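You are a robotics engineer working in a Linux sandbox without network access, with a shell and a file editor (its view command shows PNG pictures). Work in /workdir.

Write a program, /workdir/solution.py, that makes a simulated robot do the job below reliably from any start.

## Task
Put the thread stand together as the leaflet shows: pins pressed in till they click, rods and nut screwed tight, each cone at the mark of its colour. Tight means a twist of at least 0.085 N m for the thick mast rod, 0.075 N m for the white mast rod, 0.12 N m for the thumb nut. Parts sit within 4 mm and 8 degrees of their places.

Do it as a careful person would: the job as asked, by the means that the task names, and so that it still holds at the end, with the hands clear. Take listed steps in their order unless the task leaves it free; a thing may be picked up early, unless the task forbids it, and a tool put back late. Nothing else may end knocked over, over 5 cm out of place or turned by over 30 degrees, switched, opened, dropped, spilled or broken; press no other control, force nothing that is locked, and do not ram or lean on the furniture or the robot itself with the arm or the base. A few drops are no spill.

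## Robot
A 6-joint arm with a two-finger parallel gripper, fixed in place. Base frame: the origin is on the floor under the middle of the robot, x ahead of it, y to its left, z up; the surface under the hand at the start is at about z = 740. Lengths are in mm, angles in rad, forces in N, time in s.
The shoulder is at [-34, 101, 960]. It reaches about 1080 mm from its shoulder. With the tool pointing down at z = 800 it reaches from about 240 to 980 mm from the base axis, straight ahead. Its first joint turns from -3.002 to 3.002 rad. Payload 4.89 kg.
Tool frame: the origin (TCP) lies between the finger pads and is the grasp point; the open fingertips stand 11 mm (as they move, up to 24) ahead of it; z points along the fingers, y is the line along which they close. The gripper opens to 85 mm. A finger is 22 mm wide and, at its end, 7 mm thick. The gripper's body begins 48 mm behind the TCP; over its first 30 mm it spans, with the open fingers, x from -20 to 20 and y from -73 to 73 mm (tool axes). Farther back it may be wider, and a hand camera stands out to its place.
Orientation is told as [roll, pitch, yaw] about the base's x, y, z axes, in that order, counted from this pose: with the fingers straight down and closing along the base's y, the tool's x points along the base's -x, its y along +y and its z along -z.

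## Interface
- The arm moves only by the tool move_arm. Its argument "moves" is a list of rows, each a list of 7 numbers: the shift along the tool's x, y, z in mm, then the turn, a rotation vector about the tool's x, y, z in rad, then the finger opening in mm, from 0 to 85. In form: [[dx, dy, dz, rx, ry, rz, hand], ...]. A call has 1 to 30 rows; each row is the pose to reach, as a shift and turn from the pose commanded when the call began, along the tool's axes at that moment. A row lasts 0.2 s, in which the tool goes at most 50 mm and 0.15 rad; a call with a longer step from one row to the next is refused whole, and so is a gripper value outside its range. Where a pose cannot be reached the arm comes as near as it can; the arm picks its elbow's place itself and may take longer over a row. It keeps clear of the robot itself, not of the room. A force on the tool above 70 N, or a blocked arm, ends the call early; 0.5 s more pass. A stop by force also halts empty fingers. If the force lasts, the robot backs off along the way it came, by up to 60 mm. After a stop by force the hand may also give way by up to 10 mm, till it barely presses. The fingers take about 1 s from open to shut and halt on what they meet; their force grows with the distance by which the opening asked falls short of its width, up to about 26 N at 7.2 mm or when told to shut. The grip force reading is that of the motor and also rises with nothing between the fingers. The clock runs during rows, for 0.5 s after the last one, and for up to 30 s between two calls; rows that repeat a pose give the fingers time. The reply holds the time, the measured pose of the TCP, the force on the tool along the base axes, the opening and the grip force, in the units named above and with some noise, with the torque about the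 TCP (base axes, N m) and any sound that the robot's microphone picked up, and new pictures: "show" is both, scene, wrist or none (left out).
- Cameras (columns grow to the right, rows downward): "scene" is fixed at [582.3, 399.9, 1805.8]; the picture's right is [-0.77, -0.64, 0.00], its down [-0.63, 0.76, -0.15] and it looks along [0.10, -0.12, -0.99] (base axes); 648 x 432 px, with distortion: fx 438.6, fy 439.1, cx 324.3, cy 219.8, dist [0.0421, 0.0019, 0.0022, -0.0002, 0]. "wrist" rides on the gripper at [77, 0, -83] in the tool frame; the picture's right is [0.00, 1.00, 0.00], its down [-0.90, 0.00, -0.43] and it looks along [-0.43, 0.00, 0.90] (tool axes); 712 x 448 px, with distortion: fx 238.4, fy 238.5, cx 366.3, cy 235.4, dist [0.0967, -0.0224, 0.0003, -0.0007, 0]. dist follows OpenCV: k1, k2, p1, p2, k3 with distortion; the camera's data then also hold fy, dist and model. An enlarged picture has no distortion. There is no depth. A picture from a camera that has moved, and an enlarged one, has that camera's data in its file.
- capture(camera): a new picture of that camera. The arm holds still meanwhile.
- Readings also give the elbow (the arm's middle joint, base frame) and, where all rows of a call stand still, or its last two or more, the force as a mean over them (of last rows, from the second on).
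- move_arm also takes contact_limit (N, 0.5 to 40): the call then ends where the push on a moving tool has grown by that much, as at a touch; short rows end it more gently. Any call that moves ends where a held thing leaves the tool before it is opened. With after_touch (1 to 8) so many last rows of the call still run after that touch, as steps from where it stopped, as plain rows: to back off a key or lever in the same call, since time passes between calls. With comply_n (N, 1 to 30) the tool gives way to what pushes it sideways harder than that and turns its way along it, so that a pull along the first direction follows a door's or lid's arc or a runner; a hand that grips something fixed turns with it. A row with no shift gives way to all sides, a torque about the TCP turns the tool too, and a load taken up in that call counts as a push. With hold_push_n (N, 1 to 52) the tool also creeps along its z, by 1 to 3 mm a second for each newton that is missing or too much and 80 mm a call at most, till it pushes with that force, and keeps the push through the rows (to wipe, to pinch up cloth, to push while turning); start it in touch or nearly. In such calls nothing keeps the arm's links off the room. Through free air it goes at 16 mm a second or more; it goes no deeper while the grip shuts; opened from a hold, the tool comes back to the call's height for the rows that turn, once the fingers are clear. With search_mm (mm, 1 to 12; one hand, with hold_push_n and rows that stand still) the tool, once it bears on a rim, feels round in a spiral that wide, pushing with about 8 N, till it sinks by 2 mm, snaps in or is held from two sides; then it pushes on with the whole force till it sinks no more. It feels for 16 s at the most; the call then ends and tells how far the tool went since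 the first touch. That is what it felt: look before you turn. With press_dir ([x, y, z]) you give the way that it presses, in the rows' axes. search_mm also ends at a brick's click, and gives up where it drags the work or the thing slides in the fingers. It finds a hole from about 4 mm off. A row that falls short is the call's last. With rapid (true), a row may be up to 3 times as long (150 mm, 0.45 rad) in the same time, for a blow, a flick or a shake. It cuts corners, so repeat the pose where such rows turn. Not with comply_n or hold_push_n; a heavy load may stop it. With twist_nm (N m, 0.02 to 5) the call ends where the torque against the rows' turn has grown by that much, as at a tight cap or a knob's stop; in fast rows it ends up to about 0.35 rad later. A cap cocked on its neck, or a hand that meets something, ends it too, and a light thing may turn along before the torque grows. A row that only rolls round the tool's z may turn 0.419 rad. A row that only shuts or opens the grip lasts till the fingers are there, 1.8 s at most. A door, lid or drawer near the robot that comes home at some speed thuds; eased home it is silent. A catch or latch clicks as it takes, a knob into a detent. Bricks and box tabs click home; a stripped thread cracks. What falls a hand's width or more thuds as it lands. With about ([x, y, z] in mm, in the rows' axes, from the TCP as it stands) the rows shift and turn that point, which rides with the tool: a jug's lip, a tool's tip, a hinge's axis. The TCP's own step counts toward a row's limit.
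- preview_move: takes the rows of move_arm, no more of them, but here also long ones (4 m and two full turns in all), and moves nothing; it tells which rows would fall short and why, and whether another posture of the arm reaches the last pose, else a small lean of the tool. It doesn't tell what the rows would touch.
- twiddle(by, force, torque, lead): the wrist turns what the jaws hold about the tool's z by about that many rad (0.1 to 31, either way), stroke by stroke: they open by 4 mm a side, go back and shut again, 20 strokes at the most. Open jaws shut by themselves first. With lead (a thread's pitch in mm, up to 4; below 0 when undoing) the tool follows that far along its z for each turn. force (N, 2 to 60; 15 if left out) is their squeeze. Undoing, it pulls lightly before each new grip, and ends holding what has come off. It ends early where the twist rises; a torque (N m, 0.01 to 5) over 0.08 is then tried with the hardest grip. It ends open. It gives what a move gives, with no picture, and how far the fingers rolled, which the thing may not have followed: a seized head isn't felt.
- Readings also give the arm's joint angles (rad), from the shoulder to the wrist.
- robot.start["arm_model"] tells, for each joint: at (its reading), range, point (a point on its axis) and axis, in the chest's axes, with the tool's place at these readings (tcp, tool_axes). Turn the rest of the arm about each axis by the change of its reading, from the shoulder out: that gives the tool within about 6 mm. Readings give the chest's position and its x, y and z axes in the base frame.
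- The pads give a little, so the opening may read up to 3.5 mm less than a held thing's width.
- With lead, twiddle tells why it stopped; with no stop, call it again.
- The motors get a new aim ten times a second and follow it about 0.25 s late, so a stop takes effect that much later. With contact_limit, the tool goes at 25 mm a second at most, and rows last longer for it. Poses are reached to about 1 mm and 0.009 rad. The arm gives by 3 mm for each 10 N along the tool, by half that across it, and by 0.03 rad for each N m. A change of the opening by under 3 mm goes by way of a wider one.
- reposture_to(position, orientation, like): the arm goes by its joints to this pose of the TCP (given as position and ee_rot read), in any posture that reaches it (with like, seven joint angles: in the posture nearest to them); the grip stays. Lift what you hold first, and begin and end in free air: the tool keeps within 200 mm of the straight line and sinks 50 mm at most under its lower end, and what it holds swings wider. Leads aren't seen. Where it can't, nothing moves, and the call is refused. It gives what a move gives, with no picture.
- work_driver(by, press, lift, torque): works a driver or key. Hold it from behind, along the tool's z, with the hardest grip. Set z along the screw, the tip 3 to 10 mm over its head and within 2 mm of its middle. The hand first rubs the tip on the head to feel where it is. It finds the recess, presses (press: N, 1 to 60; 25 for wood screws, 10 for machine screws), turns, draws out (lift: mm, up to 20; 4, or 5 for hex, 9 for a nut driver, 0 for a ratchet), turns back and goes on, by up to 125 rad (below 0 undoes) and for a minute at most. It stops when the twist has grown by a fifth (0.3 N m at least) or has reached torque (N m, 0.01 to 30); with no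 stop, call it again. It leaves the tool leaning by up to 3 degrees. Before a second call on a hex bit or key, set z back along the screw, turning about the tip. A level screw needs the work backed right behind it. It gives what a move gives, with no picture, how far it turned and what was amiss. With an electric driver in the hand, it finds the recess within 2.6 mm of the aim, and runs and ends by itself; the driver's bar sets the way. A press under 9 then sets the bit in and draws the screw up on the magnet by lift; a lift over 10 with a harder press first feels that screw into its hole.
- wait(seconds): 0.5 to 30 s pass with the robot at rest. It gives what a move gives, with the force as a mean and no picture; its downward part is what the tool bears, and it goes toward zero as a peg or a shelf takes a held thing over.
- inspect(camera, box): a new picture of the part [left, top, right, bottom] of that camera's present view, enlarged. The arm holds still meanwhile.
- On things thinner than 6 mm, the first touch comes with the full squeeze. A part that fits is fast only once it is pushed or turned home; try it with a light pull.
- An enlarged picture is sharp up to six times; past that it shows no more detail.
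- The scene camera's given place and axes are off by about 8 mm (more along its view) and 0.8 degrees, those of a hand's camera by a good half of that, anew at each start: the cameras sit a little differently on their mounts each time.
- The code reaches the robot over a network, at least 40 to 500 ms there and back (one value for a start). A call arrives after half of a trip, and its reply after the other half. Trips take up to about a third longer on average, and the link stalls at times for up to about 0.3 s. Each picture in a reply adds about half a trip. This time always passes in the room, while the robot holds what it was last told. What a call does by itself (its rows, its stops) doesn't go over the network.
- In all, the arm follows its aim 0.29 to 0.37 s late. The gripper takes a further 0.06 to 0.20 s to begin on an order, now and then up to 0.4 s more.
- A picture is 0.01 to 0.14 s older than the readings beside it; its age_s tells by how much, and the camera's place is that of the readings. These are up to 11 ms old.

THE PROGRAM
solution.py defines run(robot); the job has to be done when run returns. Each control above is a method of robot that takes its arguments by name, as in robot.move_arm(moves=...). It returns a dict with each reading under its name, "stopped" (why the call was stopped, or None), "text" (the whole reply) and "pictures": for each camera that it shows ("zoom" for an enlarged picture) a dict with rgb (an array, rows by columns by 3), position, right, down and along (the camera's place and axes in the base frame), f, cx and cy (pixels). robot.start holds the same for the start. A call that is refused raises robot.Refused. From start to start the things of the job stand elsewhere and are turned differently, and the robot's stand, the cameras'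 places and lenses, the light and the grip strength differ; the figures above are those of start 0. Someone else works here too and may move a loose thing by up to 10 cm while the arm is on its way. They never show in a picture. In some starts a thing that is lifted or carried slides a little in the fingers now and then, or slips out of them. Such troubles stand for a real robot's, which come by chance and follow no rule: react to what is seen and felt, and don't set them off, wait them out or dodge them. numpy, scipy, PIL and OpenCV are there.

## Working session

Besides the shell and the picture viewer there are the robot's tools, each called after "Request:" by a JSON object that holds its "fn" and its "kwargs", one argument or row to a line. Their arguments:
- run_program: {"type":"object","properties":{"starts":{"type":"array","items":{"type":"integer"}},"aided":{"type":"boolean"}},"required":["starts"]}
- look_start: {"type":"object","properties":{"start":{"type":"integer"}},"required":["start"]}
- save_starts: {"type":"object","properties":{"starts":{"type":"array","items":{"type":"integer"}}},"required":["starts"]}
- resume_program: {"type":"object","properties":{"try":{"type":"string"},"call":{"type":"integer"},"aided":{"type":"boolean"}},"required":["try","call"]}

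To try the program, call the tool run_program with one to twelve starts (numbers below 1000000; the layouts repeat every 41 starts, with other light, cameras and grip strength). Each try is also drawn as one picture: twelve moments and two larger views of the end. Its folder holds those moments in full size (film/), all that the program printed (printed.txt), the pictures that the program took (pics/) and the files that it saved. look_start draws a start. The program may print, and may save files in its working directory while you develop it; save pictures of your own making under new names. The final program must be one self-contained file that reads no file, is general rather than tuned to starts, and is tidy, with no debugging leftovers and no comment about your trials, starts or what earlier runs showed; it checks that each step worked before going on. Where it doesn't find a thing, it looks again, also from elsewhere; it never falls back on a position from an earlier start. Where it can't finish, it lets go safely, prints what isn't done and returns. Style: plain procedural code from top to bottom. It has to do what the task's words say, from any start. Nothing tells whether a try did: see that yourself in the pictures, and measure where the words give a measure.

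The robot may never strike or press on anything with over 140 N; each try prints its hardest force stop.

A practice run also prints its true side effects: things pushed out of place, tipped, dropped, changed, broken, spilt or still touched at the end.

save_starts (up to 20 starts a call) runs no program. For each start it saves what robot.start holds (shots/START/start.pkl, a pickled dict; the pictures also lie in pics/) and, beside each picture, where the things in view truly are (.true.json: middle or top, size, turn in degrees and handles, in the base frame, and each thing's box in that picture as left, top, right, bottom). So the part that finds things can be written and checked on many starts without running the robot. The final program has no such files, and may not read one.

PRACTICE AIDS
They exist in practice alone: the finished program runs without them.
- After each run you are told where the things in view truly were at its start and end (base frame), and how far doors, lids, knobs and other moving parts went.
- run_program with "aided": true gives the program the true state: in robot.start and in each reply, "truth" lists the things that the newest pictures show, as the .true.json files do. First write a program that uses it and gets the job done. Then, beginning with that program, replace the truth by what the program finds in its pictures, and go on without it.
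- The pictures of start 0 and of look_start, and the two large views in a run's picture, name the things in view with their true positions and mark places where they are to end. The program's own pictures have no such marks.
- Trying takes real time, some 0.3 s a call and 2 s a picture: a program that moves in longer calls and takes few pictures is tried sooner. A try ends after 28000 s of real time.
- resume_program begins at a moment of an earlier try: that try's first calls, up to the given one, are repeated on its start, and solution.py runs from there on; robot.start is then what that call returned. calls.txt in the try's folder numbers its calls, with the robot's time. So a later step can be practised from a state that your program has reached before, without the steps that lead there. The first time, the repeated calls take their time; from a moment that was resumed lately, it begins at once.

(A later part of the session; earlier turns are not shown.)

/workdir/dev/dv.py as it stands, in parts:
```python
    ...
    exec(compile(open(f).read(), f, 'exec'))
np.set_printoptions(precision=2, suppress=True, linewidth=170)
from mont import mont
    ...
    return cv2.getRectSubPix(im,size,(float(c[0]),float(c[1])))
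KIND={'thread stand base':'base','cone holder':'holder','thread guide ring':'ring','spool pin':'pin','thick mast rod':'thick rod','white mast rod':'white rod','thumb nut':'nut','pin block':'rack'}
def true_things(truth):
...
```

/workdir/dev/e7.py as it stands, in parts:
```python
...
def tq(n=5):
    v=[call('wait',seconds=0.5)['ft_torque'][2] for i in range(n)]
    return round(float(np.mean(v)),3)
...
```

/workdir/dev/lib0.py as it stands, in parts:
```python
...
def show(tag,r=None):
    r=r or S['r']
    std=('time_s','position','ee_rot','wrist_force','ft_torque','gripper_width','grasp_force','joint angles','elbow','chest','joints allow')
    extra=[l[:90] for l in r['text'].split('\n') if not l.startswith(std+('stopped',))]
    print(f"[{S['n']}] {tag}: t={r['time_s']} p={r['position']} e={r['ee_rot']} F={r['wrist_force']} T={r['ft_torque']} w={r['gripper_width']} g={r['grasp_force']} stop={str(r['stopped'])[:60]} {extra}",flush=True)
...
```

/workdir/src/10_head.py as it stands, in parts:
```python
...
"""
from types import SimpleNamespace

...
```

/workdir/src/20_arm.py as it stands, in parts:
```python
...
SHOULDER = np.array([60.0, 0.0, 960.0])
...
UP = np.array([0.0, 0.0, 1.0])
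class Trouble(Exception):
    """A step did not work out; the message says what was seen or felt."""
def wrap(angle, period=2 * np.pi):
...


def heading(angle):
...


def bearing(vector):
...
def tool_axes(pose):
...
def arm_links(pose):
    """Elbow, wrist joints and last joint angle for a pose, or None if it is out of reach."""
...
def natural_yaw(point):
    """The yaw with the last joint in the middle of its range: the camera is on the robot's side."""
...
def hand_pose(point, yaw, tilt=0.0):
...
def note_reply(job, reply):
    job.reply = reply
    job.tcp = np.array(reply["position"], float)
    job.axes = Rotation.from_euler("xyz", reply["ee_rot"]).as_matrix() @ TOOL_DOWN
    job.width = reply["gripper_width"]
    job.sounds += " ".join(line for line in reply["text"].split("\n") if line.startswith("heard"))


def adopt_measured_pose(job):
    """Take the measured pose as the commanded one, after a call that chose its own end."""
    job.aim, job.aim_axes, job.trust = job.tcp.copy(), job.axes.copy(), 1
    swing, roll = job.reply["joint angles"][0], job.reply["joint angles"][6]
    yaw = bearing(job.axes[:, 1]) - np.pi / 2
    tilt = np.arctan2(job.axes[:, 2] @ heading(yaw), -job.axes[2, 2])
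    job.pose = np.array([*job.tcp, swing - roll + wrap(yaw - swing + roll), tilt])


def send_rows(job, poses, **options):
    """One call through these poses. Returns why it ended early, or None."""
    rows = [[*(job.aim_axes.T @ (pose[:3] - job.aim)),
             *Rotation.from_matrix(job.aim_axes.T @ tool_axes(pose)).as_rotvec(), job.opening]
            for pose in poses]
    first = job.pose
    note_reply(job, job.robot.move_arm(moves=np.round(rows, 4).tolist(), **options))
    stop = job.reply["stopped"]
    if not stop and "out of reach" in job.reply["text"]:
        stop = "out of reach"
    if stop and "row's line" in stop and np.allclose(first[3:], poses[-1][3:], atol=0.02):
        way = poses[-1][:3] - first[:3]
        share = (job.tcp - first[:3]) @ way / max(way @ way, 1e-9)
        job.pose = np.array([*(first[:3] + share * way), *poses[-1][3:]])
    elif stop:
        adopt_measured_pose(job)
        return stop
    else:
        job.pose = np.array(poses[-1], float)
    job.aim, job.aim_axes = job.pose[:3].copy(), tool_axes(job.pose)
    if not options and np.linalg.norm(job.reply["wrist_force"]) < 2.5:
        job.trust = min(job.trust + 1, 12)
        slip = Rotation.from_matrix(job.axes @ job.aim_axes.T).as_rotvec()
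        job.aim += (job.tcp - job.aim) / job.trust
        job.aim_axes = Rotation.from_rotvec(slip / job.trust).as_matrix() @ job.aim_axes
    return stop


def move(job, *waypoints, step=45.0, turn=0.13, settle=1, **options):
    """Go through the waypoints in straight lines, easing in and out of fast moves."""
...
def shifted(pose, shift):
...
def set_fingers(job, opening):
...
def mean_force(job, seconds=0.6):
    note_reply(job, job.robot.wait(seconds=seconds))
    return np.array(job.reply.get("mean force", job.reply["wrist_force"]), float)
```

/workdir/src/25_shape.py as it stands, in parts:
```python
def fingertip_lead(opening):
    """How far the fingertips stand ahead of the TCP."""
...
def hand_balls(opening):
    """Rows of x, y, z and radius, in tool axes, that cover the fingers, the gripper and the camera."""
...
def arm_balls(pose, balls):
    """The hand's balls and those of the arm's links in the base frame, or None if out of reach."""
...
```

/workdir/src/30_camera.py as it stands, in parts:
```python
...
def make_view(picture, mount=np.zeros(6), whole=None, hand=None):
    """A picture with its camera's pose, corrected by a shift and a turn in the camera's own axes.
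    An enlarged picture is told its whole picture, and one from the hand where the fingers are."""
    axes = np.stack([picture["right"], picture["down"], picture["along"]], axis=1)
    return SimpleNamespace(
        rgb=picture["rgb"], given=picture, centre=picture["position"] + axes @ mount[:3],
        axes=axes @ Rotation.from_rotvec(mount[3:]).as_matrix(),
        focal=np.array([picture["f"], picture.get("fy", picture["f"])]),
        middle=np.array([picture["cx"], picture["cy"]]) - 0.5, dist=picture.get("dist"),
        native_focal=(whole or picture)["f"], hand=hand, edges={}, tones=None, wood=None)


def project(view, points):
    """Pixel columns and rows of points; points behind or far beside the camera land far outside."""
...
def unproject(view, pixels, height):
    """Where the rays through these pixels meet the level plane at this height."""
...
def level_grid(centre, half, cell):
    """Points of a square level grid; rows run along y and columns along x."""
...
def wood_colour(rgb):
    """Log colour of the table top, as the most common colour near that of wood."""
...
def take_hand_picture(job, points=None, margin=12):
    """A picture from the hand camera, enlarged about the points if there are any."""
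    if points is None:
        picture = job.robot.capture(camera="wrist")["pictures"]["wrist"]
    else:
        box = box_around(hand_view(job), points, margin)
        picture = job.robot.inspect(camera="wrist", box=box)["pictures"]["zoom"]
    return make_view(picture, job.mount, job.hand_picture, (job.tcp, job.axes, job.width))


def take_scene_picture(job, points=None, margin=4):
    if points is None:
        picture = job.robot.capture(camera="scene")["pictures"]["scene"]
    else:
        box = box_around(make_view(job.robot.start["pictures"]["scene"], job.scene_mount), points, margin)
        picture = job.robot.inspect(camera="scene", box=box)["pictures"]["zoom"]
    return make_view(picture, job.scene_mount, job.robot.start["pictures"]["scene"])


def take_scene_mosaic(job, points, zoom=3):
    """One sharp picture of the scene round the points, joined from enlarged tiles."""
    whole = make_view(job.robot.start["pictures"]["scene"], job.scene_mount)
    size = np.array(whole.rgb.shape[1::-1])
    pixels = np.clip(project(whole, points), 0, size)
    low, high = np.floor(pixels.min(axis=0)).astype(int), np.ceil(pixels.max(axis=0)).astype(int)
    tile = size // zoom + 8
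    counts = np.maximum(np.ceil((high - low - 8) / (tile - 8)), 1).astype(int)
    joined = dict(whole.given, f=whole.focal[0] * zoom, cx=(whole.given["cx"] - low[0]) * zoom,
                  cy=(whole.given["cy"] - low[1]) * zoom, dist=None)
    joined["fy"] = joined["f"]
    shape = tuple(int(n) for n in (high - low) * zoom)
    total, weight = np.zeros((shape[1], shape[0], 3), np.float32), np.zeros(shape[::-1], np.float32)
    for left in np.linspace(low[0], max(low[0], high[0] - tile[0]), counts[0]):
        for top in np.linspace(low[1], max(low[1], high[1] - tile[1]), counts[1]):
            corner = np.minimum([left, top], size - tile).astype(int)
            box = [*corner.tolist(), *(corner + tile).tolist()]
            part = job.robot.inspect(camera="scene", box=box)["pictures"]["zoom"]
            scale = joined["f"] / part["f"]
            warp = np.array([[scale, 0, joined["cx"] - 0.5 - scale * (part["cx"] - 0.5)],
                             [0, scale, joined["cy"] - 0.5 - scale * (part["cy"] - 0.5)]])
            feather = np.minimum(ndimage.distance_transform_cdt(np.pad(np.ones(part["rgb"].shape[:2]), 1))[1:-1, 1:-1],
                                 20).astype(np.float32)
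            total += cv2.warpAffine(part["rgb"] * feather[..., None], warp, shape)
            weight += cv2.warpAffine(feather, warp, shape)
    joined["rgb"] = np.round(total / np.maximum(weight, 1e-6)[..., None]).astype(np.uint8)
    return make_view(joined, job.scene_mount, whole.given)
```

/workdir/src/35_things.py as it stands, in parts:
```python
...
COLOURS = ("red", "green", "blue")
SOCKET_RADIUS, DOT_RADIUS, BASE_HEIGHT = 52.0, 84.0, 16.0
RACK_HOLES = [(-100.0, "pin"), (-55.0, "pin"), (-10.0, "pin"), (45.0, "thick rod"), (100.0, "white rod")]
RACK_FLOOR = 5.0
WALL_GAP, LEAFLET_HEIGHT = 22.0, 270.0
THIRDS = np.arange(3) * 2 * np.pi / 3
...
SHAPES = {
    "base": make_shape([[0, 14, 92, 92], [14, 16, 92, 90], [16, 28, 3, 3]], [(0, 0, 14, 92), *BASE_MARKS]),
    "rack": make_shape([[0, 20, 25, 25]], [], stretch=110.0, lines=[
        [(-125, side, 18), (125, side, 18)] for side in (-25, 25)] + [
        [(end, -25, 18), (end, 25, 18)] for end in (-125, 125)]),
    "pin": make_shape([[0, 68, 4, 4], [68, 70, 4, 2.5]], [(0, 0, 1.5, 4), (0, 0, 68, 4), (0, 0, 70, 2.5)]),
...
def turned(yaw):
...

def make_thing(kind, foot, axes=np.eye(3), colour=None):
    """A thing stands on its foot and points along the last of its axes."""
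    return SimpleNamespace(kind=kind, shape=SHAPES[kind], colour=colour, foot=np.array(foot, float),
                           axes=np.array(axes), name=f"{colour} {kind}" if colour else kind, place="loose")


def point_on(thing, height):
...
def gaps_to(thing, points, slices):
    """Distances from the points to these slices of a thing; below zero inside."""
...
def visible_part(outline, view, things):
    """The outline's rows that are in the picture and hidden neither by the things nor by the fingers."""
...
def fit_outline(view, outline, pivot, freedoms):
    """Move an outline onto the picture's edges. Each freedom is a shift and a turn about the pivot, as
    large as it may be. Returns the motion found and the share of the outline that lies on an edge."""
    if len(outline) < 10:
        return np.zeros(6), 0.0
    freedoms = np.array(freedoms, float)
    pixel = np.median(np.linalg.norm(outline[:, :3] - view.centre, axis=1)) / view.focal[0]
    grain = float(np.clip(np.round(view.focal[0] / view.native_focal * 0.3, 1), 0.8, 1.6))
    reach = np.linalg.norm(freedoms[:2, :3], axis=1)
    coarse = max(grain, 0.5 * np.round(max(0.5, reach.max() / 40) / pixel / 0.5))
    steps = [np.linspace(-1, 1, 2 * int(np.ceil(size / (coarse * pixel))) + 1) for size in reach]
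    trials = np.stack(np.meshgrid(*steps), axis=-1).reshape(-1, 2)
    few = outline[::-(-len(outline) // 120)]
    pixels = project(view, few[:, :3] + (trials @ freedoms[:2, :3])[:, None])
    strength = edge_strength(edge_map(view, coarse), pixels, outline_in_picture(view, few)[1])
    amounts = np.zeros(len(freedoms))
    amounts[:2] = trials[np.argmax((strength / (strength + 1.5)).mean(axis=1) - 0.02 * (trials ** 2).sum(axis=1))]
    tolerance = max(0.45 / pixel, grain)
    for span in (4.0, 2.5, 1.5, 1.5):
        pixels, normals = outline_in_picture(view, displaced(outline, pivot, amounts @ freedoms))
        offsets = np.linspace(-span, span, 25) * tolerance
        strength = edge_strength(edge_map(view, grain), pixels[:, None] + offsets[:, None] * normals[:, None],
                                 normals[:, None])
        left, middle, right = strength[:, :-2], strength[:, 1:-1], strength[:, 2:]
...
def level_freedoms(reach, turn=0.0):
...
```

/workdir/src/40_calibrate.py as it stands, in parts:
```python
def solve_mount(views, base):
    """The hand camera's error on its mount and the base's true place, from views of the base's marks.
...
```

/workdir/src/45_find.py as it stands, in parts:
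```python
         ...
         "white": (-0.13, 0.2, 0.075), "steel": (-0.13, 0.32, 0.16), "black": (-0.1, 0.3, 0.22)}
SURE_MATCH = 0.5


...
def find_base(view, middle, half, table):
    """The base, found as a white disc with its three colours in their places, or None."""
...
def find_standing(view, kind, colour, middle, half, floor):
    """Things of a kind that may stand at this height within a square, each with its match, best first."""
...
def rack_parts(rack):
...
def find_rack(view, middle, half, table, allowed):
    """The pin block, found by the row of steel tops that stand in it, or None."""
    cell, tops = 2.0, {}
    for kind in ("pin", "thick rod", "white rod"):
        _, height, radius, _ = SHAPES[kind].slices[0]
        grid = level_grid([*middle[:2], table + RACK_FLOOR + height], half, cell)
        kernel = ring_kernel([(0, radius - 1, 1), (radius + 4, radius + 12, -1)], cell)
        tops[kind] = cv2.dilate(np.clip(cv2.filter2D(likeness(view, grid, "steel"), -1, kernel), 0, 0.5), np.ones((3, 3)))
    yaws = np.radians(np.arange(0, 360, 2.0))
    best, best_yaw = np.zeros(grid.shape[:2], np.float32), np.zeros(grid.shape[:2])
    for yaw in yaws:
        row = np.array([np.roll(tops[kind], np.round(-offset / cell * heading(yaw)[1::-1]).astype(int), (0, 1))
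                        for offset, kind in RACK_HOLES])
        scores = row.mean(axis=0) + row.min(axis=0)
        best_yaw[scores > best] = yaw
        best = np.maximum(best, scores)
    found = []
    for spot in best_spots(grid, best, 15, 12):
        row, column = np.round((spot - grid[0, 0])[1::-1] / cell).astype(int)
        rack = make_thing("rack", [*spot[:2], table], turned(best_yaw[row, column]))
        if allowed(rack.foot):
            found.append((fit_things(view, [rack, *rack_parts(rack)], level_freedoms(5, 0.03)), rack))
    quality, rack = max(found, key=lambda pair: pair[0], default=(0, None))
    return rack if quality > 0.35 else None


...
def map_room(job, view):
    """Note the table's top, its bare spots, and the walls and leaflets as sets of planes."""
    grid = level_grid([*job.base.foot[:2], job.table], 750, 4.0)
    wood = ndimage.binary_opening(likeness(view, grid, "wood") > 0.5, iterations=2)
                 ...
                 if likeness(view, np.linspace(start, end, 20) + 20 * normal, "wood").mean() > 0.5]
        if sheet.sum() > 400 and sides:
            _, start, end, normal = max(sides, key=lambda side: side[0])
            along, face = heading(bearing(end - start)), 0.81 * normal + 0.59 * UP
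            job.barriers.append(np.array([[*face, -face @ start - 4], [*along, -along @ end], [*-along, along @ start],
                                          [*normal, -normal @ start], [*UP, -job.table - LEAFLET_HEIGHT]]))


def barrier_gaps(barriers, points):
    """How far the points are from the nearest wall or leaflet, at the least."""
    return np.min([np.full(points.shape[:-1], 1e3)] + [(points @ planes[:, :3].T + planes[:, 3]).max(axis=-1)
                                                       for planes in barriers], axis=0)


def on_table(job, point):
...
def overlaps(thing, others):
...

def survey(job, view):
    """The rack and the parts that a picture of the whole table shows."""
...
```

```bash
cd /workdir && python3 - <<'E'
import re
def sub(f,a,b,n=1):
    s=open(f).read(); assert a in s,(f,a); open(f,'w').write(s.replace(a,b) if n==0 else s.replace(a,b,n))
sub('src/10_head.py','from types import','from copy import copy\nfrom types import')
sub('src/35_things.py','''def make_thing(kind, foot, axes=np.eye(3), colour=None):
    """A thing stands on its foot and points along the last of its axes."""
    return SimpleNamespace(kind=kind, shape=SHAPES[kind], colour=colour, foot=np.array(foot, float),
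                           axes=np.array(axes), name=f"{colour} {kind}" if colour else kind, place="loose")
''','''class Thing:
    """A thing stands on its foot and points along the last of its axes.
    Its place is "unseen", "loose", "held", "seated" (on the stand) or "done"."""

    def __init__(self, kind, foot, axes=np.eye(3), colour=None, place="loose"):
        self.kind, self.colour, self.shape = kind, colour, SHAPES[kind]
        self.name = f"{colour} {kind}" if colour else kind
        self.foot, self.axes, self.place = np.array(foot, float), np.array(axes), place
''')
for f in ('src/40_calibrate.py','src/45_find.py'): sub(f,'make_thing(','Thing(',0)
sub('src/35_things.py','''    reach = np.linalg.norm(freedoms[:2, :3], axis=1)
    coarse =''','''    few = outline[::-(-len(outline) // 120)]
    sweeps = freedoms[:2, None, :3] + np.cross(freedoms[:2, None, 3:], few[:, :3] - pivot)
    reach = np.linalg.norm(sweeps, axis=2).max(axis=1)
    coarse =''')
sub('src/35_things.py','''    few = outline[::-(-len(outline) // 120)]
    pixels = project(view, few[:, :3] + (trials @ freedoms[:2, :3])[:, None])
''','''    pixels = project(view, few[:, :3] + np.tensordot(trials, sweeps, 1))
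''')
sub('src/20_arm.py','''    job.sounds += " ".join(line for line in reply["text"].split("\\n") if line.startswith("heard"))
''','''    job.sounds += " ".join(line for line in reply["text"].split("\\n") if line.startswith("heard"))
    if job.held:
        job.held.foot, job.held.axes = job.tcp + job.axes @ job.grip_foot, job.axes @ job.grip_axes


def note_grip(job):
    """Note where the held thing sits in the hand; the fingers centre it."""
    job.grip_foot, job.grip_axes = (job.held.foot - job.tcp) @ job.axes, job.axes.T @ job.held.axes
    job.grip_foot[1] = 0.0
    axis = job.grip_axes[:, 2]
    job.grip_axes = Rotation.from_rotvec(np.cross(axis, axis * [1, 0, 1])).as_matrix() @ job.grip_axes
''')
sub('src/20_arm.py','''    stop = job.reply["stopped"]
    if not stop and "out of reach" in job.reply["text"]:
        stop = "out of reach"
''','''    stop = job.reply["stopped"]
    if not stop and "out of reach" in job.reply["text"]:
        stop = "out of reach"
    if job.held and job.width < job.grip_width / 2:
        adopt_measured_pose(job)
        lost, job.held = job.held, None
        lost.place = "unseen"
        raise Trouble(f"the {lost.name} slipped out of the fingers")
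''')
sub('src/30_camera.py','''    return make_view(picture, job.mount, job.hand_picture, (job.tcp, job.axes, job.width))
''','''    view = make_view(picture, job.mount, job.hand_picture, (job.tcp, job.axes, job.width))
    view.wood = job.hand_wood
    return view
''')
s=open('src/30_camera.py').read()
a=s.index('def take_scene_picture'); b=s.index('def take_scene_mosaic')
s=s[:a]+s[b:]
s=s.replace('''    return make_view(joined, job.scene_mount, whole.given)
''','''    view = make_view(joined, job.scene_mount, whole.given)
    view.wood = wood_colour(view.rgb)
    return view
''')
open('src/30_camera.py','w').write(s)

s=open('src/45_find.py').read()
a=s.index('        if sheet.sum() > 400 and sides:'); b=s.index('def barrier_gaps')
s=s[:a]+'''        if sheet.sum() > 400 and sides:
            _, start, end, normal = max(sides, key=lambda side: side[0])
            along, face = heading(bearing(end - start)), 0.81 * normal + 0.59 * UP
            front = grid[sheet & ((grid - start) @ normal > -25)] @ along
            if all(np.dot(side[:3], start + end) / 2 + side[3] < -40 for side in job.table_sides):
                job.barriers.append(np.array([
                    [*face, -face @ start - 4], [*along, -front.max() - 4], [*-along, front.min() - 4],
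                    [*normal, -normal @ start], [*UP, -job.table - LEAFLET_HEIGHT]]))


'''+s[b:]
a=s.index('def survey')
s=s[:a]+'''def known_things(job, *but):
    return [thing for thing in job.things if thing.place != "unseen" and thing not in but]


def behind_arm(view, pose, points):
    """Which of the points the arm hides from the scene camera."""
    balls = arm_balls(pose, hand_balls(85))
    sight = (points - view.centre) / np.linalg.norm(points - view.centre, axis=1)[:, None]
    return (np.linalg.norm(np.cross(sight[:, None], balls[:, :3] - view.centre), axis=2) - balls[:, 3]).min(axis=1) < 15


def spot_rack(job, view):
    rack = find_rack(view, job.base.foot, TABLE_REACH, job.table,
                     lambda foot: on_table(job, foot) and np.linalg.norm(foot - job.base.foot) > 105)
    for seen in [rack, *rack_parts(rack)] if rack else []:
        note_sighting(job, seen)


def note_sighting(job, seen):
    for thing in job.things:
        if thing.name == seen.name and thing.place == "unseen":
            thing.foot, thing.axes, thing.place = seen.foot, seen.axes, "loose"
            return


def spot_unseen(job, view, middle, half):
    """Search a square of the table, in one picture, for the parts whose place is not known."""
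    wanted = dict.fromkeys((thing.kind, thing.colour) for thing in job.things
                           if thing.place == "unseen" and thing.kind != "rack")
    racked = [kind for _, kind in RACK_HOLES]
    found = [pair for kind, colour in wanted
             for pair in find_standing(view, kind, colour, middle, half, job.table + RACK_FLOOR * (kind in racked))]
    for quality, seen in sorted(found, key=lambda pair: -pair[0]):
        if (quality > (SURE_MATCH if view.hand else 0.35) and on_table(job, seen.foot)
                and not overlaps(seen, known_things(job))
                and (view.hand or not behind_arm(view, job.pose, seen.foot[None])[0])):
            note_sighting(job, seen)


'''
s=s.replace('SURE_MATCH = 0.5\n','SURE_MATCH, TABLE_REACH = 0.5, 620.0\n')
open('src/45_find.py','w').write(s)
E
cat > src/50_clear.py <<'E'
# ---------------------------------------------------------------- keeping clear

ROOMY, TIGHT, OVER_PARTS = 14.0, 3.0, 104.0


def moving_balls(job):
    """The balls of the hand and of what it holds, in tool axes."""
    if not job.held:
        return hand_balls(max(job.opening, job.width))
    hull = np.array([radius * heading(angle) + height * UP
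                     for bottom, top, bottom_radius, top_radius in job.held.shape.bulk
                     for height, radius in np.linspace((bottom, bottom_radius), (top, top_radius), 3)
                     for angle in np.linspace(0, 2 * np.pi, 4 + int(radius / 3), endpoint=False)])
    return np.vstack([hand_balls(job.grip_width),
                      np.column_stack([job.grip_foot + hull @ job.grip_axes.T, np.zeros(len(hull))])])


def path_gaps(job, path, balls, things):
    """The least gaps to the table, the barriers and each thing along a path, or None if it is out of reach."""
    poses = [path[-1]]
    for start, end in zip(path, path[1:]):
        count = int(max(np.linalg.norm((end - start)[:3]) / 18, np.linalg.norm((end - start)[3:]) / 0.12)) + 1
        poses += list(np.linspace(start, end, count, endpoint=False))
    if any(arm_links(pose) is None for pose in poses):
        return None
    placed = np.vstack([arm_balls(pose, balls) for pose in poses])
    points, radii = placed[:, :3], placed[:, 3]
    gaps = [(points[:, 2] - radii).min() - job.table, (barrier_gaps(job.barriers, points) - radii).min()]
    for thing in things:
        near = np.linalg.norm(points - thing.foot, axis=1) - radii < 170
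        gaps.append((gaps_to(thing, points[near], thing.shape.bulk) - radii[near]).min(initial=1e3))
    return np.array(gaps)


def roomiest(job, options, balls, things):
    """Of pairs of a cost and a path, the path that costs least once narrow gaps are counted in, or None."""
    best, best_cost = None, np.inf
    for cost, path in sorted(options, key=lambda option: option[0]):
        gaps = path_gaps(job, path, balls, things) if cost < best_cost else None
        if gaps is not None and gaps[0] > 1 and gaps[1:].min() > TIGHT:
            cost += max(0.0, ROOMY - gaps[1:].min())
            if cost < best_cost:
                best, best_cost = path, cost
    return best


def relocated(pose, point):
    """The pose at another point, with the last joint turned no differently."""
    return np.array([*point, pose[3] + natural_yaw(point) - natural_yaw(pose), pose[4]])


def within_reach(pose):
    """The pose, drawn toward the middle of the arm's range as far as that takes."""
    middle = [*(SHOULDER + 550 * heading(bearing(pose[:3] - SHOULDER)))[:2], pose[2]]
    trials = (relocated(pose, point) for point in np.linspace(pose[:3], middle, 80))
    return next((trial for trial in trials if arm_links(trial) is not None), pose)


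def lifted(pose, balls, height):
    """The pose, raised till nothing that moves with the hand is lower than the height."""
    lowest = (pose[2] + balls[:, :3] @ tool_axes(pose)[2] - balls[:, 3]).min()
    return within_reach(shifted(pose, max(0.0, height - lowest) * UP))


def go(job, *waypoints, **options):
    stop = move(job, *waypoints, **options)
    if stop:
        raise Trouble(f"the arm was stopped on its way: {stop}")


def travel(job, goal):
    """Rise till the hand passes over the parts, cross over by a clear way and come down at the goal."""
    balls, things = moving_balls(job), known_things(job, job.held)
    ends = [path_gaps(job, [pose], balls, things) for pose in (within_reach(job.pose), goal)]
    if ends[0] is None or ends[1] is None:
        raise Trouble("the place is out of reach")
    needed = np.minimum(np.minimum(*ends) - 1.5, ROOMY)
    hub = SHOULDER + 520 * heading(bearing(job.base.foot - SHOULDER))
    for extra, share in sorted(((extra, share) for extra in (0, 25, 50, 85, 125, 180) for share in (0, 0.15, 0.4, 1)),
                               key=lambda way: way[0] + 150 * way[1]):
        tops = [lifted(pose, balls, job.table + OVER_PARTS + extra) for pose in (job.pose, goal)]
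        vias = [relocated(top, top[:3] + share * (hub - top[:3]) * [1, 1, 0]) for top in tops]
        gaps = path_gaps(job, [within_reach(job.pose), tops[0], *vias, tops[1], goal], balls, things)
        if gaps is not None and (gaps >= needed).all():
            for waypoint in (tops[0], *vias, tops[1], goal):
                if np.abs((waypoint - job.pose) * [1, 1, 1, 100, 100]).max() > 0.5:
                    go(job, waypoint, step=30.0 if job.held else 45.0)
            return
    raise Trouble("there is no clear way for the arm")


def settle_at(job, pose, step=12.0):
    """Go to a pose close by, and correct till the reading agrees with it."""
    aim = pose
    for _ in range(4):
        go(job, aim, step=step)
        miss = pose[:3] - job.tcp
        if np.hypot(*miss[:2]) < 0.4 and abs(miss[2]) < 0.8:
            return
        aim = shifted(aim, 0.6 * miss)


def park(job):
    """Swing the arm, drawn in and high, to where it hides least of the table from the scene camera."""
    view = make_view(job.robot.start["pictures"]["scene"], job.scene_mount)
    middle = unproject(view, view.middle, job.table)[0]
    spots = level_grid(middle, 450, 45).reshape(-1, 3)
    weights = np.exp(-np.sum((spots - middle) ** 2, axis=1) / 300.0 ** 2)
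    poses = [drawn_in_pose(job, bearing(middle - SHOULDER) + angle) for angle in np.arange(-1.8, 1.81, 0.2)]
    swing_to(job, min((pose for pose in poses if arm_links(pose) is not None),
                      key=lambda pose: weights[behind_arm(view, pose, spots)].sum() + 0.1 * abs(pose[3] - job.pose[3])))
    return middle


def drawn_in_pose(job, angle):
    point = [*(SHOULDER + 430 * heading(angle))[:2], job.table + 300]
    return hand_pose(point, natural_yaw(point))


def swing_to(job, point):
    angles = np.linspace(bearing(job.tcp - SHOULDER), bearing(point[:3] - SHOULDER), 8)
    go(job, *(drawn_in_pose(job, angle) for angle in angles))


E
cat > src/55_look.py <<'E'
# ---------------------------------------------------------------- looking

def corners_of(thing, spare=8.0):
    radius = thing.shape.bulk[:, 2].max() + spare
    return [thing.foot + thing.axes @ [x, y, z] for x in (-radius, radius) for y in (-radius, radius)
            for z in (0, thing.shape.height)]


def confirm(job, view, things, freedoms, pivot=None):
    """Correct the things' pose by the picture, if it clearly shows them about there."""
    trials = [copy(thing) for thing in things]
    if fit_things(view, trials, freedoms, known_things(job, *things), pivot) < SURE_MATCH:
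        return False
    for thing, trial in zip(things, trials):
        thing.foot, thing.axes = trial.foot, trial.axes
    return True


def loose_freedoms(thing, reach):
    return level_freedoms(reach, 0.15 if thing.kind == "ring" else 0.0)


def in_plain_view(job, view, thing):
    line = np.array([[*point_on(thing, share * thing.shape.height), 0, 0, 1] for share in (0.35, 0.7, 1.0)])
    return len(visible_part(line, view, known_things(job, thing))) == 3


def refresh(job):
    """Check the loose parts near the hand in a new picture, and search it for those that are missing."""
    view = take_hand_picture(job)
    for thing in job.things:
        if (thing.place == "loose" and thing.kind != "rack" and np.hypot(*(thing.foot - job.tcp)[:2]) < 220
                and in_plain_view(job, view, thing) and not confirm(job, view, [thing], loose_freedoms(thing, 10))):
            thing.place = "unseen"
    spot_unseen(job, view, job.tcp, 240)


def pinpoint(job, thing):
    """Measure a loose part's place in an enlarged picture."""
    view = take_hand_picture(job, corners_of(thing))
    if not confirm(job, view, [thing], loose_freedoms(thing, 9)):
        thing.place = "unseen"
        raise Trouble(f"the {thing.name} is not where it was seen")
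    confirm(job, view, [thing], loose_freedoms(thing, 2))


def stand_things(job):
    return [thing for thing in job.things if thing.place in ("seated", "done")]


def locate_stand(job):
    """Measure where the base stands, with all that is on it."""
    stand = stand_things(job)
    if confirm(job, take_hand_picture(job, corners_of(job.base, 0), 0), stand, level_freedoms(6, 0.04)):
        return
    seen = find_base(take_hand_picture(job), job.base.foot, 220, job.table)
    if seen is None:
        raise Trouble("the base does not show in the picture")
    turn, pivot = seen.axes @ job.base.axes.T, job.base.foot
    for thing in stand:
        thing.foot, thing.axes = turn @ (thing.foot - pivot) + [*seen.foot[:2], job.table], turn @ thing.axes
    raise Trouble("the base has been moved")


def measure_grip(job, view):
    """Correct where the held part sits in the fingers. Returns whether the picture shows it."""
    thing, across = job.held, job.axes[:, 1]
    pivot = point_on(thing, (job.tcp + PAD_LEAD * job.axes[:, 2] - thing.foot) @ thing.axes[:, 2])
    freedoms = [[*12 * thing.axes[:, 2], 0, 0, 0], [0, 0, 0, *0.12 * across],
                [*1.5 * np.cross(thing.axes[:, 2], across), 0, 0, 0], [0, 0, 0, *0.15 * thing.axes[:, 2]]]
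    found = confirm(job, view, [thing], freedoms if thing.kind == "ring" else freedoms[:3], pivot)
    note_grip(job)
    return found


def view_from_above(job):
    middle = park(job)
    return take_scene_mosaic(job, [middle + 560 * heading(angle) for angle in np.linspace(0, 2 * np.pi, 25)])


def calibrate_hand_camera(job):
    """Look at the base from several sides; that gives the camera's place on the hand, and the base's."""
    views = []
    for ahead, aside, height, yaw, tilt in ((0, 0, 190, 0, 0), (20, 0, 140, -1.9, 0), (-70, -30, 140, 0, 0.35),
                                            (0, 40, 140, 1.9, 0), (70, 0, 150, 0, -0.35)):
        yaw += natural_yaw(job.base.foot)
        travel(job, within_reach(hand_pose(job.base.foot + turned(yaw) @ [ahead, aside, height], yaw, tilt)))
        if not views:
            whole = take_hand_picture(job)
            whole.wood = job.hand_wood = wood_colour(whole.rgb)
            seen = find_base(whole, job.base.foot, 220, job.table)
            if seen is None:
                raise Trouble("the hand camera does not show the base")
            job.base.foot, job.base.axes = seen.foot, seen.axes
        views.append(take_hand_picture(job, corners_of(job.base, 0), 0))
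    mount, miss = solve_mount(views, job.base)
    if miss > 0.5:
        raise Trouble("the hand camera's views of the base do not agree")
    job.mount, job.table = mount, job.base.foot[2]


def get_bearings(job):
    """Find the base, the walls and the parts, and line both cameras up with the arm."""
    view = view_from_above(job)
    seen = find_base(view, unproject(view, view.middle, job.table)[0], 560, job.table)
    if seen is None:
        raise Trouble("the scene camera does not show the base")
    job.base.foot, job.base.axes, job.base.place = seen.foot.copy(), seen.axes, "done"
    map_room(job, view)
    parked = job.pose
    swing_to(job, seen.foot)
    calibrate_hand_camera(job)
    error = job.base.foot - seen.foot
    job.scene_mount[:3] += error @ view.axes
    view.centre, view.pose = view.centre + error, parked
    map_room(job, view)
    spot_rack(job, view)
    spot_unseen(job, view, job.base.foot, TABLE_REACH)


def search(job, thing):
    """Look for a part round where it was last, then over the whole table."""
    last = thing.foot.copy()
    for yaw in (0.0, 2.1, -2.1):
        travel(job, within_reach(hand_pose([*last[:2], job.table + 230], natural_yaw(last) + yaw)))
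        refresh(job)
        if thing.place == "loose":
            return
    travel(job, drawn_in_pose(job, bearing(job.base.foot - SHOULDER)))
    spot_unseen(job, view_from_above(job), job.base.foot, TABLE_REACH)
    swing_to(job, job.base.foot)
    if thing.place != "loose":
        raise Trouble(f"the {thing.name} is nowhere to be seen")


E
sed -i 's/(view.hand or not behind_arm(view, job.pose, seen.foot\[None\])\[0\])/(view.hand or not behind_arm(view, view.arm_pose, seen.foot[None])[0])/' src/45_find.py
sed -i 's/    view.wood = wood_colour(view.rgb)/    view.wood, view.arm_pose = wood_colour(view.rgb), job.pose/' src/30_camera.py
sed -i '/    parked = job.pose/d; s/    view.centre, view.pose = view.centre + error, parked/    view.centre = view.centre + error/' src/55_look.py
cat > src/60_pick.py <<'E'
# ---------------------------------------------------------------- picking up and setting down

# Height of the point between the pads, the part's width there, and the opening to come down with.
GRIPS = {"pin": (51, 8, 26), "thick rod": (55, 18, 38), "white rod": (49, 16, 36), "holder": (16, 31, 52),
         "cone": (56, 43.5, 68), "ring": (14, 25.5, 35), "nut": (15, 26.5, 46)}
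PAD_LEAD = 12.0
YAWS = np.radians(np.arange(-160, 161, 10))
TILTS = np.arange(-7, 8) * 0.15


def grasp_pose(job, thing, yaw, tilt):
    height, width, _ = GRIPS[thing.kind]
    point = point_on(thing, height)
    if thing.kind == "ring":
        point = point + 6.5 * np.sign(np.cos(3 * (yaw - bearing(thing.axes[:, 0])))) * heading(yaw)
    tips_below = (fingertip_lead(width) - PAD_LEAD) * np.cos(tilt) + 11 * abs(np.sin(tilt))
    point[2] = max(point[2], job.table + 2 + tips_below)
    return hand_pose(point - PAD_LEAD * tool_axes([0, 0, 0, yaw, tilt])[:, 2], yaw, tilt)


def choose_grasp(job, thing):
    """The pose to look at a part from and the pose to grip it in, as upright and as clear as can be."""
    balls, middle = hand_balls(GRIPS[thing.kind][2]), natural_yaw(thing.foot)
    yaws = bearing(thing.axes[:, 0]) + np.arange(6) * np.pi / 3 if thing.kind == "ring" else middle + YAWS
    over = max(job.table + OVER_PARTS, point_on(thing, thing.shape.height)[2] + 16)
    grasps = [grasp_pose(job, thing, yaw, tilt) for yaw in yaws for tilt in TILTS]
    options = [(12 * abs(pose[4]) + 0.8 * abs(pose[3] - middle), [lifted(pose, balls, over), pose])
               for pose in grasps if arm_links(pose) is not None]
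    path = roomiest(job, options, balls, known_things(job, thing))
    if path is None:
        raise Trouble(f"there is no room to grip the {thing.name}")
    return path


def pick_up(job, thing):
    _, width, opening = GRIPS[thing.kind]
    if thing.place == "unseen":
        search(job, thing)
    set_fingers(job, opening)
    for _ in range(4):
        look, grasp = choose_grasp(job, thing)
        travel(job, look)
        refresh(job)
        if thing.place == "unseen":
            raise Trouble(f"the {thing.name} is not where it was seen")
        if np.abs((choose_grasp(job, thing)[0] - look) * [1, 1, 1, 30, 100]).max() < 12:
            break
    pinpoint(job, thing)
    balls = hand_balls(opening)
    near = lifted(grasp_pose(job, thing, *grasp[3:]), balls, point_on(thing, thing.shape.height)[2] + 12)
    if near[2] < job.pose[2] - 20:
        go(job, near, step=20.0)
        pinpoint(job, thing)
    yaw = grasp[3] + (wrap(bearing(thing.axes[:, 0]) - grasp[3], np.pi / 3) if thing.kind == "ring" else 0)
    grasp = grasp_pose(job, thing, yaw, grasp[4])
    settle_at(job, within_reach(np.array([*grasp[:2], near[2] - 5, *grasp[3:]])))
    if move(job, grasp, step=5.0, contact_limit=4) and job.tcp[2] > grasp[2] + 3:
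        raise Trouble(f"the fingers met something on their way to the {thing.name}")
    set_fingers(job, 0)
    if abs(job.width - width) > 4:
        set_fingers(job, opening)
        raise Trouble(f"the fingers did not shut on the {thing.name}")
    job.held, job.grip_width, thing.place = thing, job.width, "held"
    note_grip(job)
    go(job, within_reach(shifted(job.pose, 25 * UP)), step=6.0)


def holding_pose(job, foot, yaw):
    """The hand's pose that has the held part upright on this foot."""
    axis = job.grip_axes[:, 2]
    tilt = np.arctan2(-axis[0], -axis[2])
    return np.array([*(foot - tool_axes([0, 0, 0, yaw, tilt]) @ job.grip_foot), yaw, tilt])


def let_go(job, place):
    """Open the fingers just clear of the part and rise till they are above it."""
    thing, job.held = job.held, None
    thing.place = place
    set_fingers(job, job.grip_width + (9 if thing.kind == "ring" else 14))
    go(job, lifted(job.pose, moving_balls(job), point_on(thing, thing.shape.height)[2] + 20), step=12.0)


def put_on_table(job):
    """Stand the held part on a bare spot, from where it can be gripped anew."""
    thing, others, balls = job.held, known_things(job, job.held), moving_balls(job)
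    spots = [spot for spot in job.bare_spots if 400 < np.hypot(*(spot - SHOULDER)[:2]) < 850
             and barrier_gaps(job.barriers, spot) > 110
             and all(gaps_to(other, spot + 5 * UP, other.shape.bulk) > 85 for other in others)]
    spots = sorted(spots, key=lambda spot: np.linalg.norm(spot - thing.foot))[:60:5]
    options = [(rank + abs(yaw), [lifted(pose, balls, job.table + OVER_PARTS), pose])
               for rank, spot in enumerate(spots) for yaw in YAWS[::4]
               for pose in [holding_pose(job, spot + 6 * UP, natural_yaw(spot) + yaw)]]
    path = roomiest(job, options, balls, others)
    if path is None:
        raise Trouble(f"there is no room to put the {thing.name} down")
    travel(job, path[0])
    measure_grip(job, take_hand_picture(job, corners_of(thing)))
    spot = np.array([*thing.foot[:2], job.table])
    go(job, holding_pose(job, spot + 25 * UP, job.pose[3]), step=15.0)
    move(job, shifted(job.pose, -40 * UP), step=2.0, contact_limit=2.5)
    thing.foot, thing.axes = np.array([*thing.foot[:2], job.table]), turned(bearing(thing.axes[:, 0]))
    let_go(job, "loose")


E
cat > src/70_fit.py <<'E'
# ---------------------------------------------------------------- fitting the parts

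# Heights of a part's foot over the foot of its support: where they first meet, where it rests when
# lowered, and where it ends.
SEATS = {"thick rod": (28, 23, 16), "pin": (16, 8, 5), "holder": (70, 11, 11), "cone": (70, 11.5, 11.5),
         "white rod": (96, 92.5, 85), "ring": (96, 75.5, 75.5), "nut": (96, 94, 87.5)}
TWISTS = {"thick rod": 0.17, "white rod": 0.16, "nut": 0.21}
NUDGES = [(0, 0), (0, 0), (1.8, 0), (-1.8, 0), (0, 1.8), (0, -1.8), (3.6, 0), (-3.6, 0)]


def seat_point(step, height):
    return step.support.foot + step.support.axes @ [*step.offset[:2], height]


def choose_seating(job, step):
    """The poses over the part's place and in it, or None where the hand has no room there."""
    rim, _, end = SEATS[step.kind]
    middle = natural_yaw(step.support.foot) + (1.2 if step.kind in TWISTS else 0.0)
    yaws = natural_yaw(step.support.foot) + YAWS
    if step.kind == "ring":
        spoke = bearing(tool_axes(holding_pose(job, job.held.foot, 0.0)) @ job.grip_axes[:, 0])
        yaws = middle + wrap(bearing(job.base.axes[:, 0]) + np.pi / 3 + THIRDS - spoke - middle)
    options = [(0.8 * abs(yaw - middle), [holding_pose(job, seat_point(step, height), yaw) for height in (rim + 40, end)])
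               for yaw in yaws]
    return roomiest(job, options, hand_balls(job.grip_width + 14), known_things(job, job.held, job.base, step.support))


def take_aim(job, step):
    """Measure the held part and the top of its support in one enlarged picture."""
    rim = SEATS[step.kind][0]
    view = take_hand_picture(job, corners_of(job.held) + [seat_point(step, rim - 20) + [x, y, 0]
                                                          for x in (-15, 15) for y in (-15, 15)])
    if not measure_grip(job, view):
        raise Trouble(f"the {job.held.name} does not sit in the fingers as it was gripped")
    if step.support.kind in TWISTS:
        confirm(job, view, [step.support], lean_freedoms(0.03))


def lean_freedoms(angle):
    return [[0, 0, 0, angle, 0, 0], [0, 0, 0, 0, angle, 0]]


def lower_into_place(job, step, nudge):
    """Lower the held part till it rests on something. Returns whether it went past the rim."""
    rim, rest, _ = SEATS[step.kind]
    yaw = job.pose[3]
    if step.kind == "ring":
        yaw += wrap(bearing(job.base.axes[:, 0]) + np.pi / 3 - bearing(job.held.axes[:, 0]), 2 * np.pi / 3)
    aside = turned(yaw) @ [*nudge, 0]
    settle_at(job, holding_pose(job, seat_point(step, rim + 6) + aside, yaw))
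    error = job.pose - holding_pose(job, seat_point(step, rim + 6) + aside, yaw)
    down = [holding_pose(job, seat_point(step, height) + aside * (height > rim - 9), yaw) + error
            for height in (rim - 8, rim - 12, rest - 8) if height >= rest - 8]
    move(job, *down, step=2.0, contact_limit=3)
    short = job.held.foot[2] - seat_point(step, rest)[2]
    return short < min(4.0, 0.65 * (rim - rest) + 0.5)


def holds_against_pull(job):
    """Whether the held part stays where it is when pulled lightly."""
    start = job.pose
    move(job, shifted(start, 4 * UP), step=0.5, contact_limit=3)
    held_fast = mean_force(job)[2] < -2.2 - job.weight
    go(job, start, step=1.0) if held_fast else None
    return held_fast


def press_pin_home(job, step):
    job.sounds = ""
    move(job, shifted(job.pose, -11 * UP), step=0.7, contact_limit=11)
    go(job, shifted(job.pose, max(0.0, mean_force(job)[2]) * 0.3 * UP), step=1.0)
    return "snap" in job.sounds and holds_against_pull(job)


def start_thread(job, step):
    """Give the held part its first half turn on the stud. Returns whether the thread has caught."""
    foot, yaw = job.held.foot + job.pose[:3] - job.tcp, job.pose[3]
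    others = known_things(job, job.held, job.base, step.support)
    stroke = []
    for angle in np.arange(0.15, 3.7, 0.15):
        pose = holding_pose(job, foot - angle / (2 * np.pi) * UP, yaw - angle)
        gaps = path_gaps(job, [pose], hand_balls(job.grip_width + 14), [o for o in others if o.kind != "ring"])
        if gaps is None or gaps.min() < 2 * TIGHT:
            break
        stroke.append(pose)
    go(job, *stroke, step=8.0)
    return holds_against_pull(job)


def mean_twist(job, readings):
    twists = []
    for _ in range(readings):
        mean_force(job, 0.5)
        twists.append(job.reply["ft_torque"][2])
    return np.mean(twists)


def come_over(job, thing, yaw):
    """Put the open fingers round a part that is on the stand, centred on it."""
    height, _, opening = GRIPS[thing.kind]
    set_fingers(job, opening)
    pose = hand_pose(point_on(thing, height + PAD_LEAD), yaw)
    travel(job, lifted(pose, moving_balls(job), point_on(thing, thing.shape.height)[2] + 16))
    confirm(job, take_hand_picture(job, corners_of(thing)), [thing], level_freedoms(4))
    pose = hand_pose(point_on(thing, height + PAD_LEAD), yaw)
    settle_at(job, np.array([*pose[:2], *job.pose[2:]]))
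    if move(job, pose, step=5.0, contact_limit=4) and job.tcp[2] > pose[2] + 3:
        raise Trouble(f"the fingers met something on their way to the {thing.name}")


def screw_tight(job, step):
    """Run the part down its thread, then turn on in small steps till the measured twist is enough."""
    thing, target = step.part, TWISTS[step.kind]
    come_over(job, thing, natural_yaw(thing.foot) + 1.2)
    for _ in range(6):
        note_reply(job, job.robot.twiddle(by=25, force=25, torque=0.08, lead=1.0))
        adopt_measured_pose(job)
        job.opening = job.width
        if job.reply["stopped"]:
            break
    thing.foot = np.array([*thing.foot[:2], seat_point(step, SEATS[step.kind][2])[2]])
    set_fingers(job, GRIPS[thing.kind][2])
    pose = hand_pose(point_on(thing, GRIPS[thing.kind][0] + PAD_LEAD), natural_yaw(thing.foot) + 1.0)
    go(job, pose, step=8.0)
    settle_at(job, pose)
    slack = mean_twist(job, 8)
    set_fingers(job, 0)
    twist, start = 0.0, job.pose[3]
    while twist < target and start - job.pose[3] < 2.0:
        go(job, job.pose - [0, 0, 0, np.clip((target - twist) * 0.6, 0.02, 0.07), 0], step=8.0)
        twist = job.reply["ft_torque"][2] - slack
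        if twist > target - 0.06:
            twist = mean_twist(job, 6) - slack
    set_fingers(job, GRIPS[thing.kind][2])
    go(job, lifted(job.pose, moving_balls(job), point_on(thing, thing.shape.height)[2] + 20), step=12.0)
    if twist < target:
        raise Trouble(f"the {thing.name} does not get tight")


def seat_part(job, step):
    """Bring the held part to its place on the stand and leave it there."""
    path = choose_seating(job, step)
    if path is None:
        put_on_table(job)
        raise Trouble(f"the {step.part.name} has to be gripped another way")
    travel(job, path[0])
    locate_stand(job)
    job.weight = -mean_force(job)[2]
    for nudge in NUDGES:
        take_aim(job, step)
        if lower_into_place(job, step, nudge):
            if step.kind == "pin":
                seated = press_pin_home(job, step)
            else:
                seated = step.kind not in TWISTS or start_thread(job, step)
            if seated:
                step.part.foot = np.array([*seat_point(step, SEATS[step.kind][1])[:2], step.part.foot[2]])
                step.part.axes = turned(bearing(step.part.axes[:, 0]))
                let_go(job, "seated")
                return
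        go(job, shifted(job.pose, (seat_point(step, SEATS[step.kind][0] + 12) - job.held.foot)[2] * UP), step=6.0)
        travel(job, choose_seating(job, step)[0])
    raise Trouble(f"the {step.part.name} does not go into its place")


def check_seated(job, step):
    """Make sure, in a picture, that the part sits in its place."""
    thing = step.part
    seat = thing.foot = seat_point(step, SEATS[step.kind][2])
    view = take_hand_picture(job, corners_of(thing))
    freedoms = lean_freedoms(0.1) if step.kind == "pin" else loose_freedoms(thing, 4)
    if not confirm(job, view, [thing], freedoms) or np.linalg.norm(thing.foot - seat) > 3.5:
        raise Trouble(f"the {thing.name} does not show in its place")


def do_step(job, step):
    if step.part is None or step.part.place in ("loose", "unseen"):
        choices = [thing for thing in job.things if thing.name == step.name and thing.place in ("loose", "unseen")]
        step.part = min(choices, key=lambda thing: (thing.place == "unseen", np.linalg.norm(thing.foot - SHOULDER)))
        pick_up(job, step.part)
    if step.part.place == "held":
        seat_part(job, step)
    if step.kind in TWISTS:
        screw_tight(job, step)
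    check_seated(job, step)
    step.part.place = "done"


E
cat > src/90_main.py <<'E'
# ---------------------------------------------------------------- the job

def leaflet_steps():
    """The steps in their order. Each part goes on the part of an earlier step, or on the base."""
    def step(kind, after=None, colour=None, offset=np.zeros(3)):
        return SimpleNamespace(kind=kind, colour=colour, name=f"{colour} {kind}" if colour else kind,
                               after=after, offset=offset, support=None, part=None)
    thick_rod = step("thick rod")
    pins = [step("pin", offset=SOCKET_RADIUS * heading(angle)) for angle in THIRDS]
    white_rod = step("white rod", thick_rod)
    return [thick_rod, *pins, *(step("holder", pin) for pin in pins),
            *(step("cone", pin, colour) for pin, colour in zip(pins, COLOURS)),
            white_rod, step("ring", white_rod), step("nut", white_rod)]


def start_job(robot, steps):
    job = SimpleNamespace(robot=robot, sounds="", opening=85.0, held=None, table=TABLE_HEIGHT, barriers=[],
                          mount=np.zeros(6), scene_mount=np.zeros(6), hand_wood=None)
    note_reply(job, robot.start)
    adopt_measured_pose(job)
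    job.trust = 12
    job.hand_picture, job.hand_picture_tcp, job.hand_picture_axes = robot.start["pictures"]["wrist"], job.tcp, job.axes
    job.things = [Thing(kind, job.tcp, colour=colour, place="unseen") for kind, colour in
                  [("base", None), ("rack", None), *((step.kind, step.colour) for step in steps)]]
    job.base = job.things[0]
    return job


def persist(job, tries, action, *arguments):
    """Do an action, and begin it anew from what is then seen if it does not work out."""
    for remaining in reversed(range(tries)):
        try:
            return action(job, *arguments)
        except Trouble as trouble:
            if not remaining:
                raise
            print(f"Trying again: {trouble}.")


def run(robot):
    steps = leaflet_steps()
    job = start_job(robot, steps)
    try:
        persist(job, 3, get_bearings)
        for step in steps:
            step.support = step.after.part if step.after else job.base
            persist(job, 6, do_step, step)
        print("The thread stand is assembled.")
    except Trouble as trouble:
        undone = [step.name for step in steps if step.part is None or step.part.place != "done"]
        print(f"Stopped: {trouble}. Not done: {', '.join(undone)}.")
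    travel(job, drawn_in_pose(job, bearing(job.base.foot - SHOULDER)))
E
sed -i 's/^WALL_GAP, LEAFLET_HEIGHT = 22.0, 270.0/TABLE_HEIGHT, WALL_GAP, LEAFLET_HEIGHT = 740.0, 22.0, 270.0/' src/35_things.py
cat > dev/trace.py <<'E'


# ======== development tracing
import time as _time, pickle as _pickle, traceback as _tb
np.set_printoptions(precision=1, suppress=True, linewidth=200)
_LOG=open('trace.txt','w'); _S={'n':0,'depth':0,'truth':None,'job':None,'pic':0}
def _log(*a):
    _LOG.write(f"[{_S['n']}] "+'  '*_S['depth']+' '.join(str(x) for x in a)+'\n'); _LOG.flush()
_KIND={'thread stand base':'base','cone holder':'holder','thread guide ring':'ring','spool pin':'pin','thick mast rod':'thick rod','white mast rod':'white rod','thumb nut':'nut','pin block':'rack'}
def _name(t): return _KIND.get(t['name'],t['name'].replace('thread ',''))
def _true(th):
    if not _S['truth']: return ''
    mid=point_on(th,th.shape.height/2)
    c=[(np.linalg.norm(np.array(t['centre'])-mid),i) for i,t in enumerate(_S['truth']) if _name(t)==th.name]
    if not c: return 'true:-'
    t=_S['truth'][min(c)[1]]
    return f"true-est={np.array(t['centre'])-mid} ttilt={t.get('tilt')} tyaw={t.get('yaw')}"
def _fmt(x):
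    if isinstance(x,Thing): return f"<{x.name} {x.place} {x.foot} lean{np.degrees(np.arccos(np.clip(x.axes[2,2],-1,1))):.1f}>"
    if isinstance(x,np.ndarray) and x.shape==(5,): return f"{x[:3]}/{x[3]:.2f}/{x[4]:.2f}"
    if isinstance(x,(list,tuple)): return '['+' '.join(_fmt(y) for y in x[:4])+']'
    if isinstance(x,SimpleNamespace): return getattr(x,'name','')
    if isinstance(x,float): return f"{x:.3f}"
    return str(x)[:60]
class _Robot:
    def __init__(s,r): s.r=r; s.start=r.start; s.Refused=r.Refused
    def __getattr__(s,k):
        f=getattr(s.r,k)
        def g(**kw):
            _S['n']+=1; r=f(**kw)
            if r.get('pictures'):
                _S['pic']+=1
                if 'truth' in r: _S['truth']=r['truth']
            else:
                std=('time_s','position','ee_rot','wrist_force','ft_torque','gripper_width','grasp_force','joint angles','elbow','chest','joints allow','stopped','mean force')
                extra=[l[:110] for l in r['text'].split('\n') if not l.startswith(std)]
                o={a:b for a,b in kw.items() if a!='moves'}
                _log(f". {k[:4]} {len(kw.get('moves',[]))} {o or ''} t={r['time_s']} p={r['position']} F={r.get('mean force',r['wrist_force'])} Tz={r['ft_torque'][2]} w={r['gripper_width']} {str(r['stopped'] or '')[:110]} {extra or ''}")
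            return r
        return g
def _wrap(name):
    f=globals()[name]
    def g(*a,**k):
        _log('>',name,*[_fmt(x) for x in a[1:]]); _S['depth']+=1; t=_time.time()
        try: r=f(*a,**k)
        except Trouble as e: _S['depth']-=1; _log('!',name,e); raise
        _S['depth']-=1
        if r is not None or _time.time()-t>20: _log('<',name,_fmt(r),f"{_time.time()-t:.0f}s")
        return r
    globals()[name]=g
for _n in 'get_bearings calibrate_hand_camera search refresh travel choose_grasp pick_up let_go put_on_table choose_seating lower_into_place holds_against_pull press_pin_home start_thread come_over screw_tight seat_part check_seated do_step locate_stand take_aim mean_twist press_with_fingertips find_lying'.split():
    if _n in globals(): _wrap(_n)
_confirm,_fit_things,_note_sighting=confirm,fit_things,note_sighting
def fit_things(*a,**k):
    q=_fit_things(*a,**k); _S['q']=q; return q
def confirm(job,view,things,freedoms,pivot=None):
    f0=things[0].foot.copy(); ok=_confirm(job,view,things,freedoms,pivot)
    _log('confirm' if ok else 'UNCONFIRMED','pic',_S['pic'],_fmt(things[0]),f"q={_S['q']:.2f} moved={things[0].foot-f0}",_true(things[0]))
    return ok
def note_sighting(job,seen):
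    if any(t.name==seen.name and t.place=='unseen' for t in job.things): _log('SIGHTED',_fmt(seen),_true(seen))
    _note_sighting(job,seen)
_run=run
def run(robot):
    try: _run(_Robot(robot))
    except Exception: _log(_tb.format_exc()); raise
E
sed -i 's/make_thing(/Thing(/' dev/dv.py; sed -i 's/^np.set_printoptions/make_thing=Thing\nnp.set_printoptions/' dev/dv.py
cat > build.sh <<'E'
#!/bin/sh
cd /workdir && cat src/*.py "$@" > solution.py && python3 -m py_compile solution.py && wc -l solution.py
E
chmod +x build.sh; ./build.sh dev/trace.py; python3 -m pyflakes solution.py 2>&1 | head
```

```text
1479 solution.py
python3.13: No module named pyflakes
```

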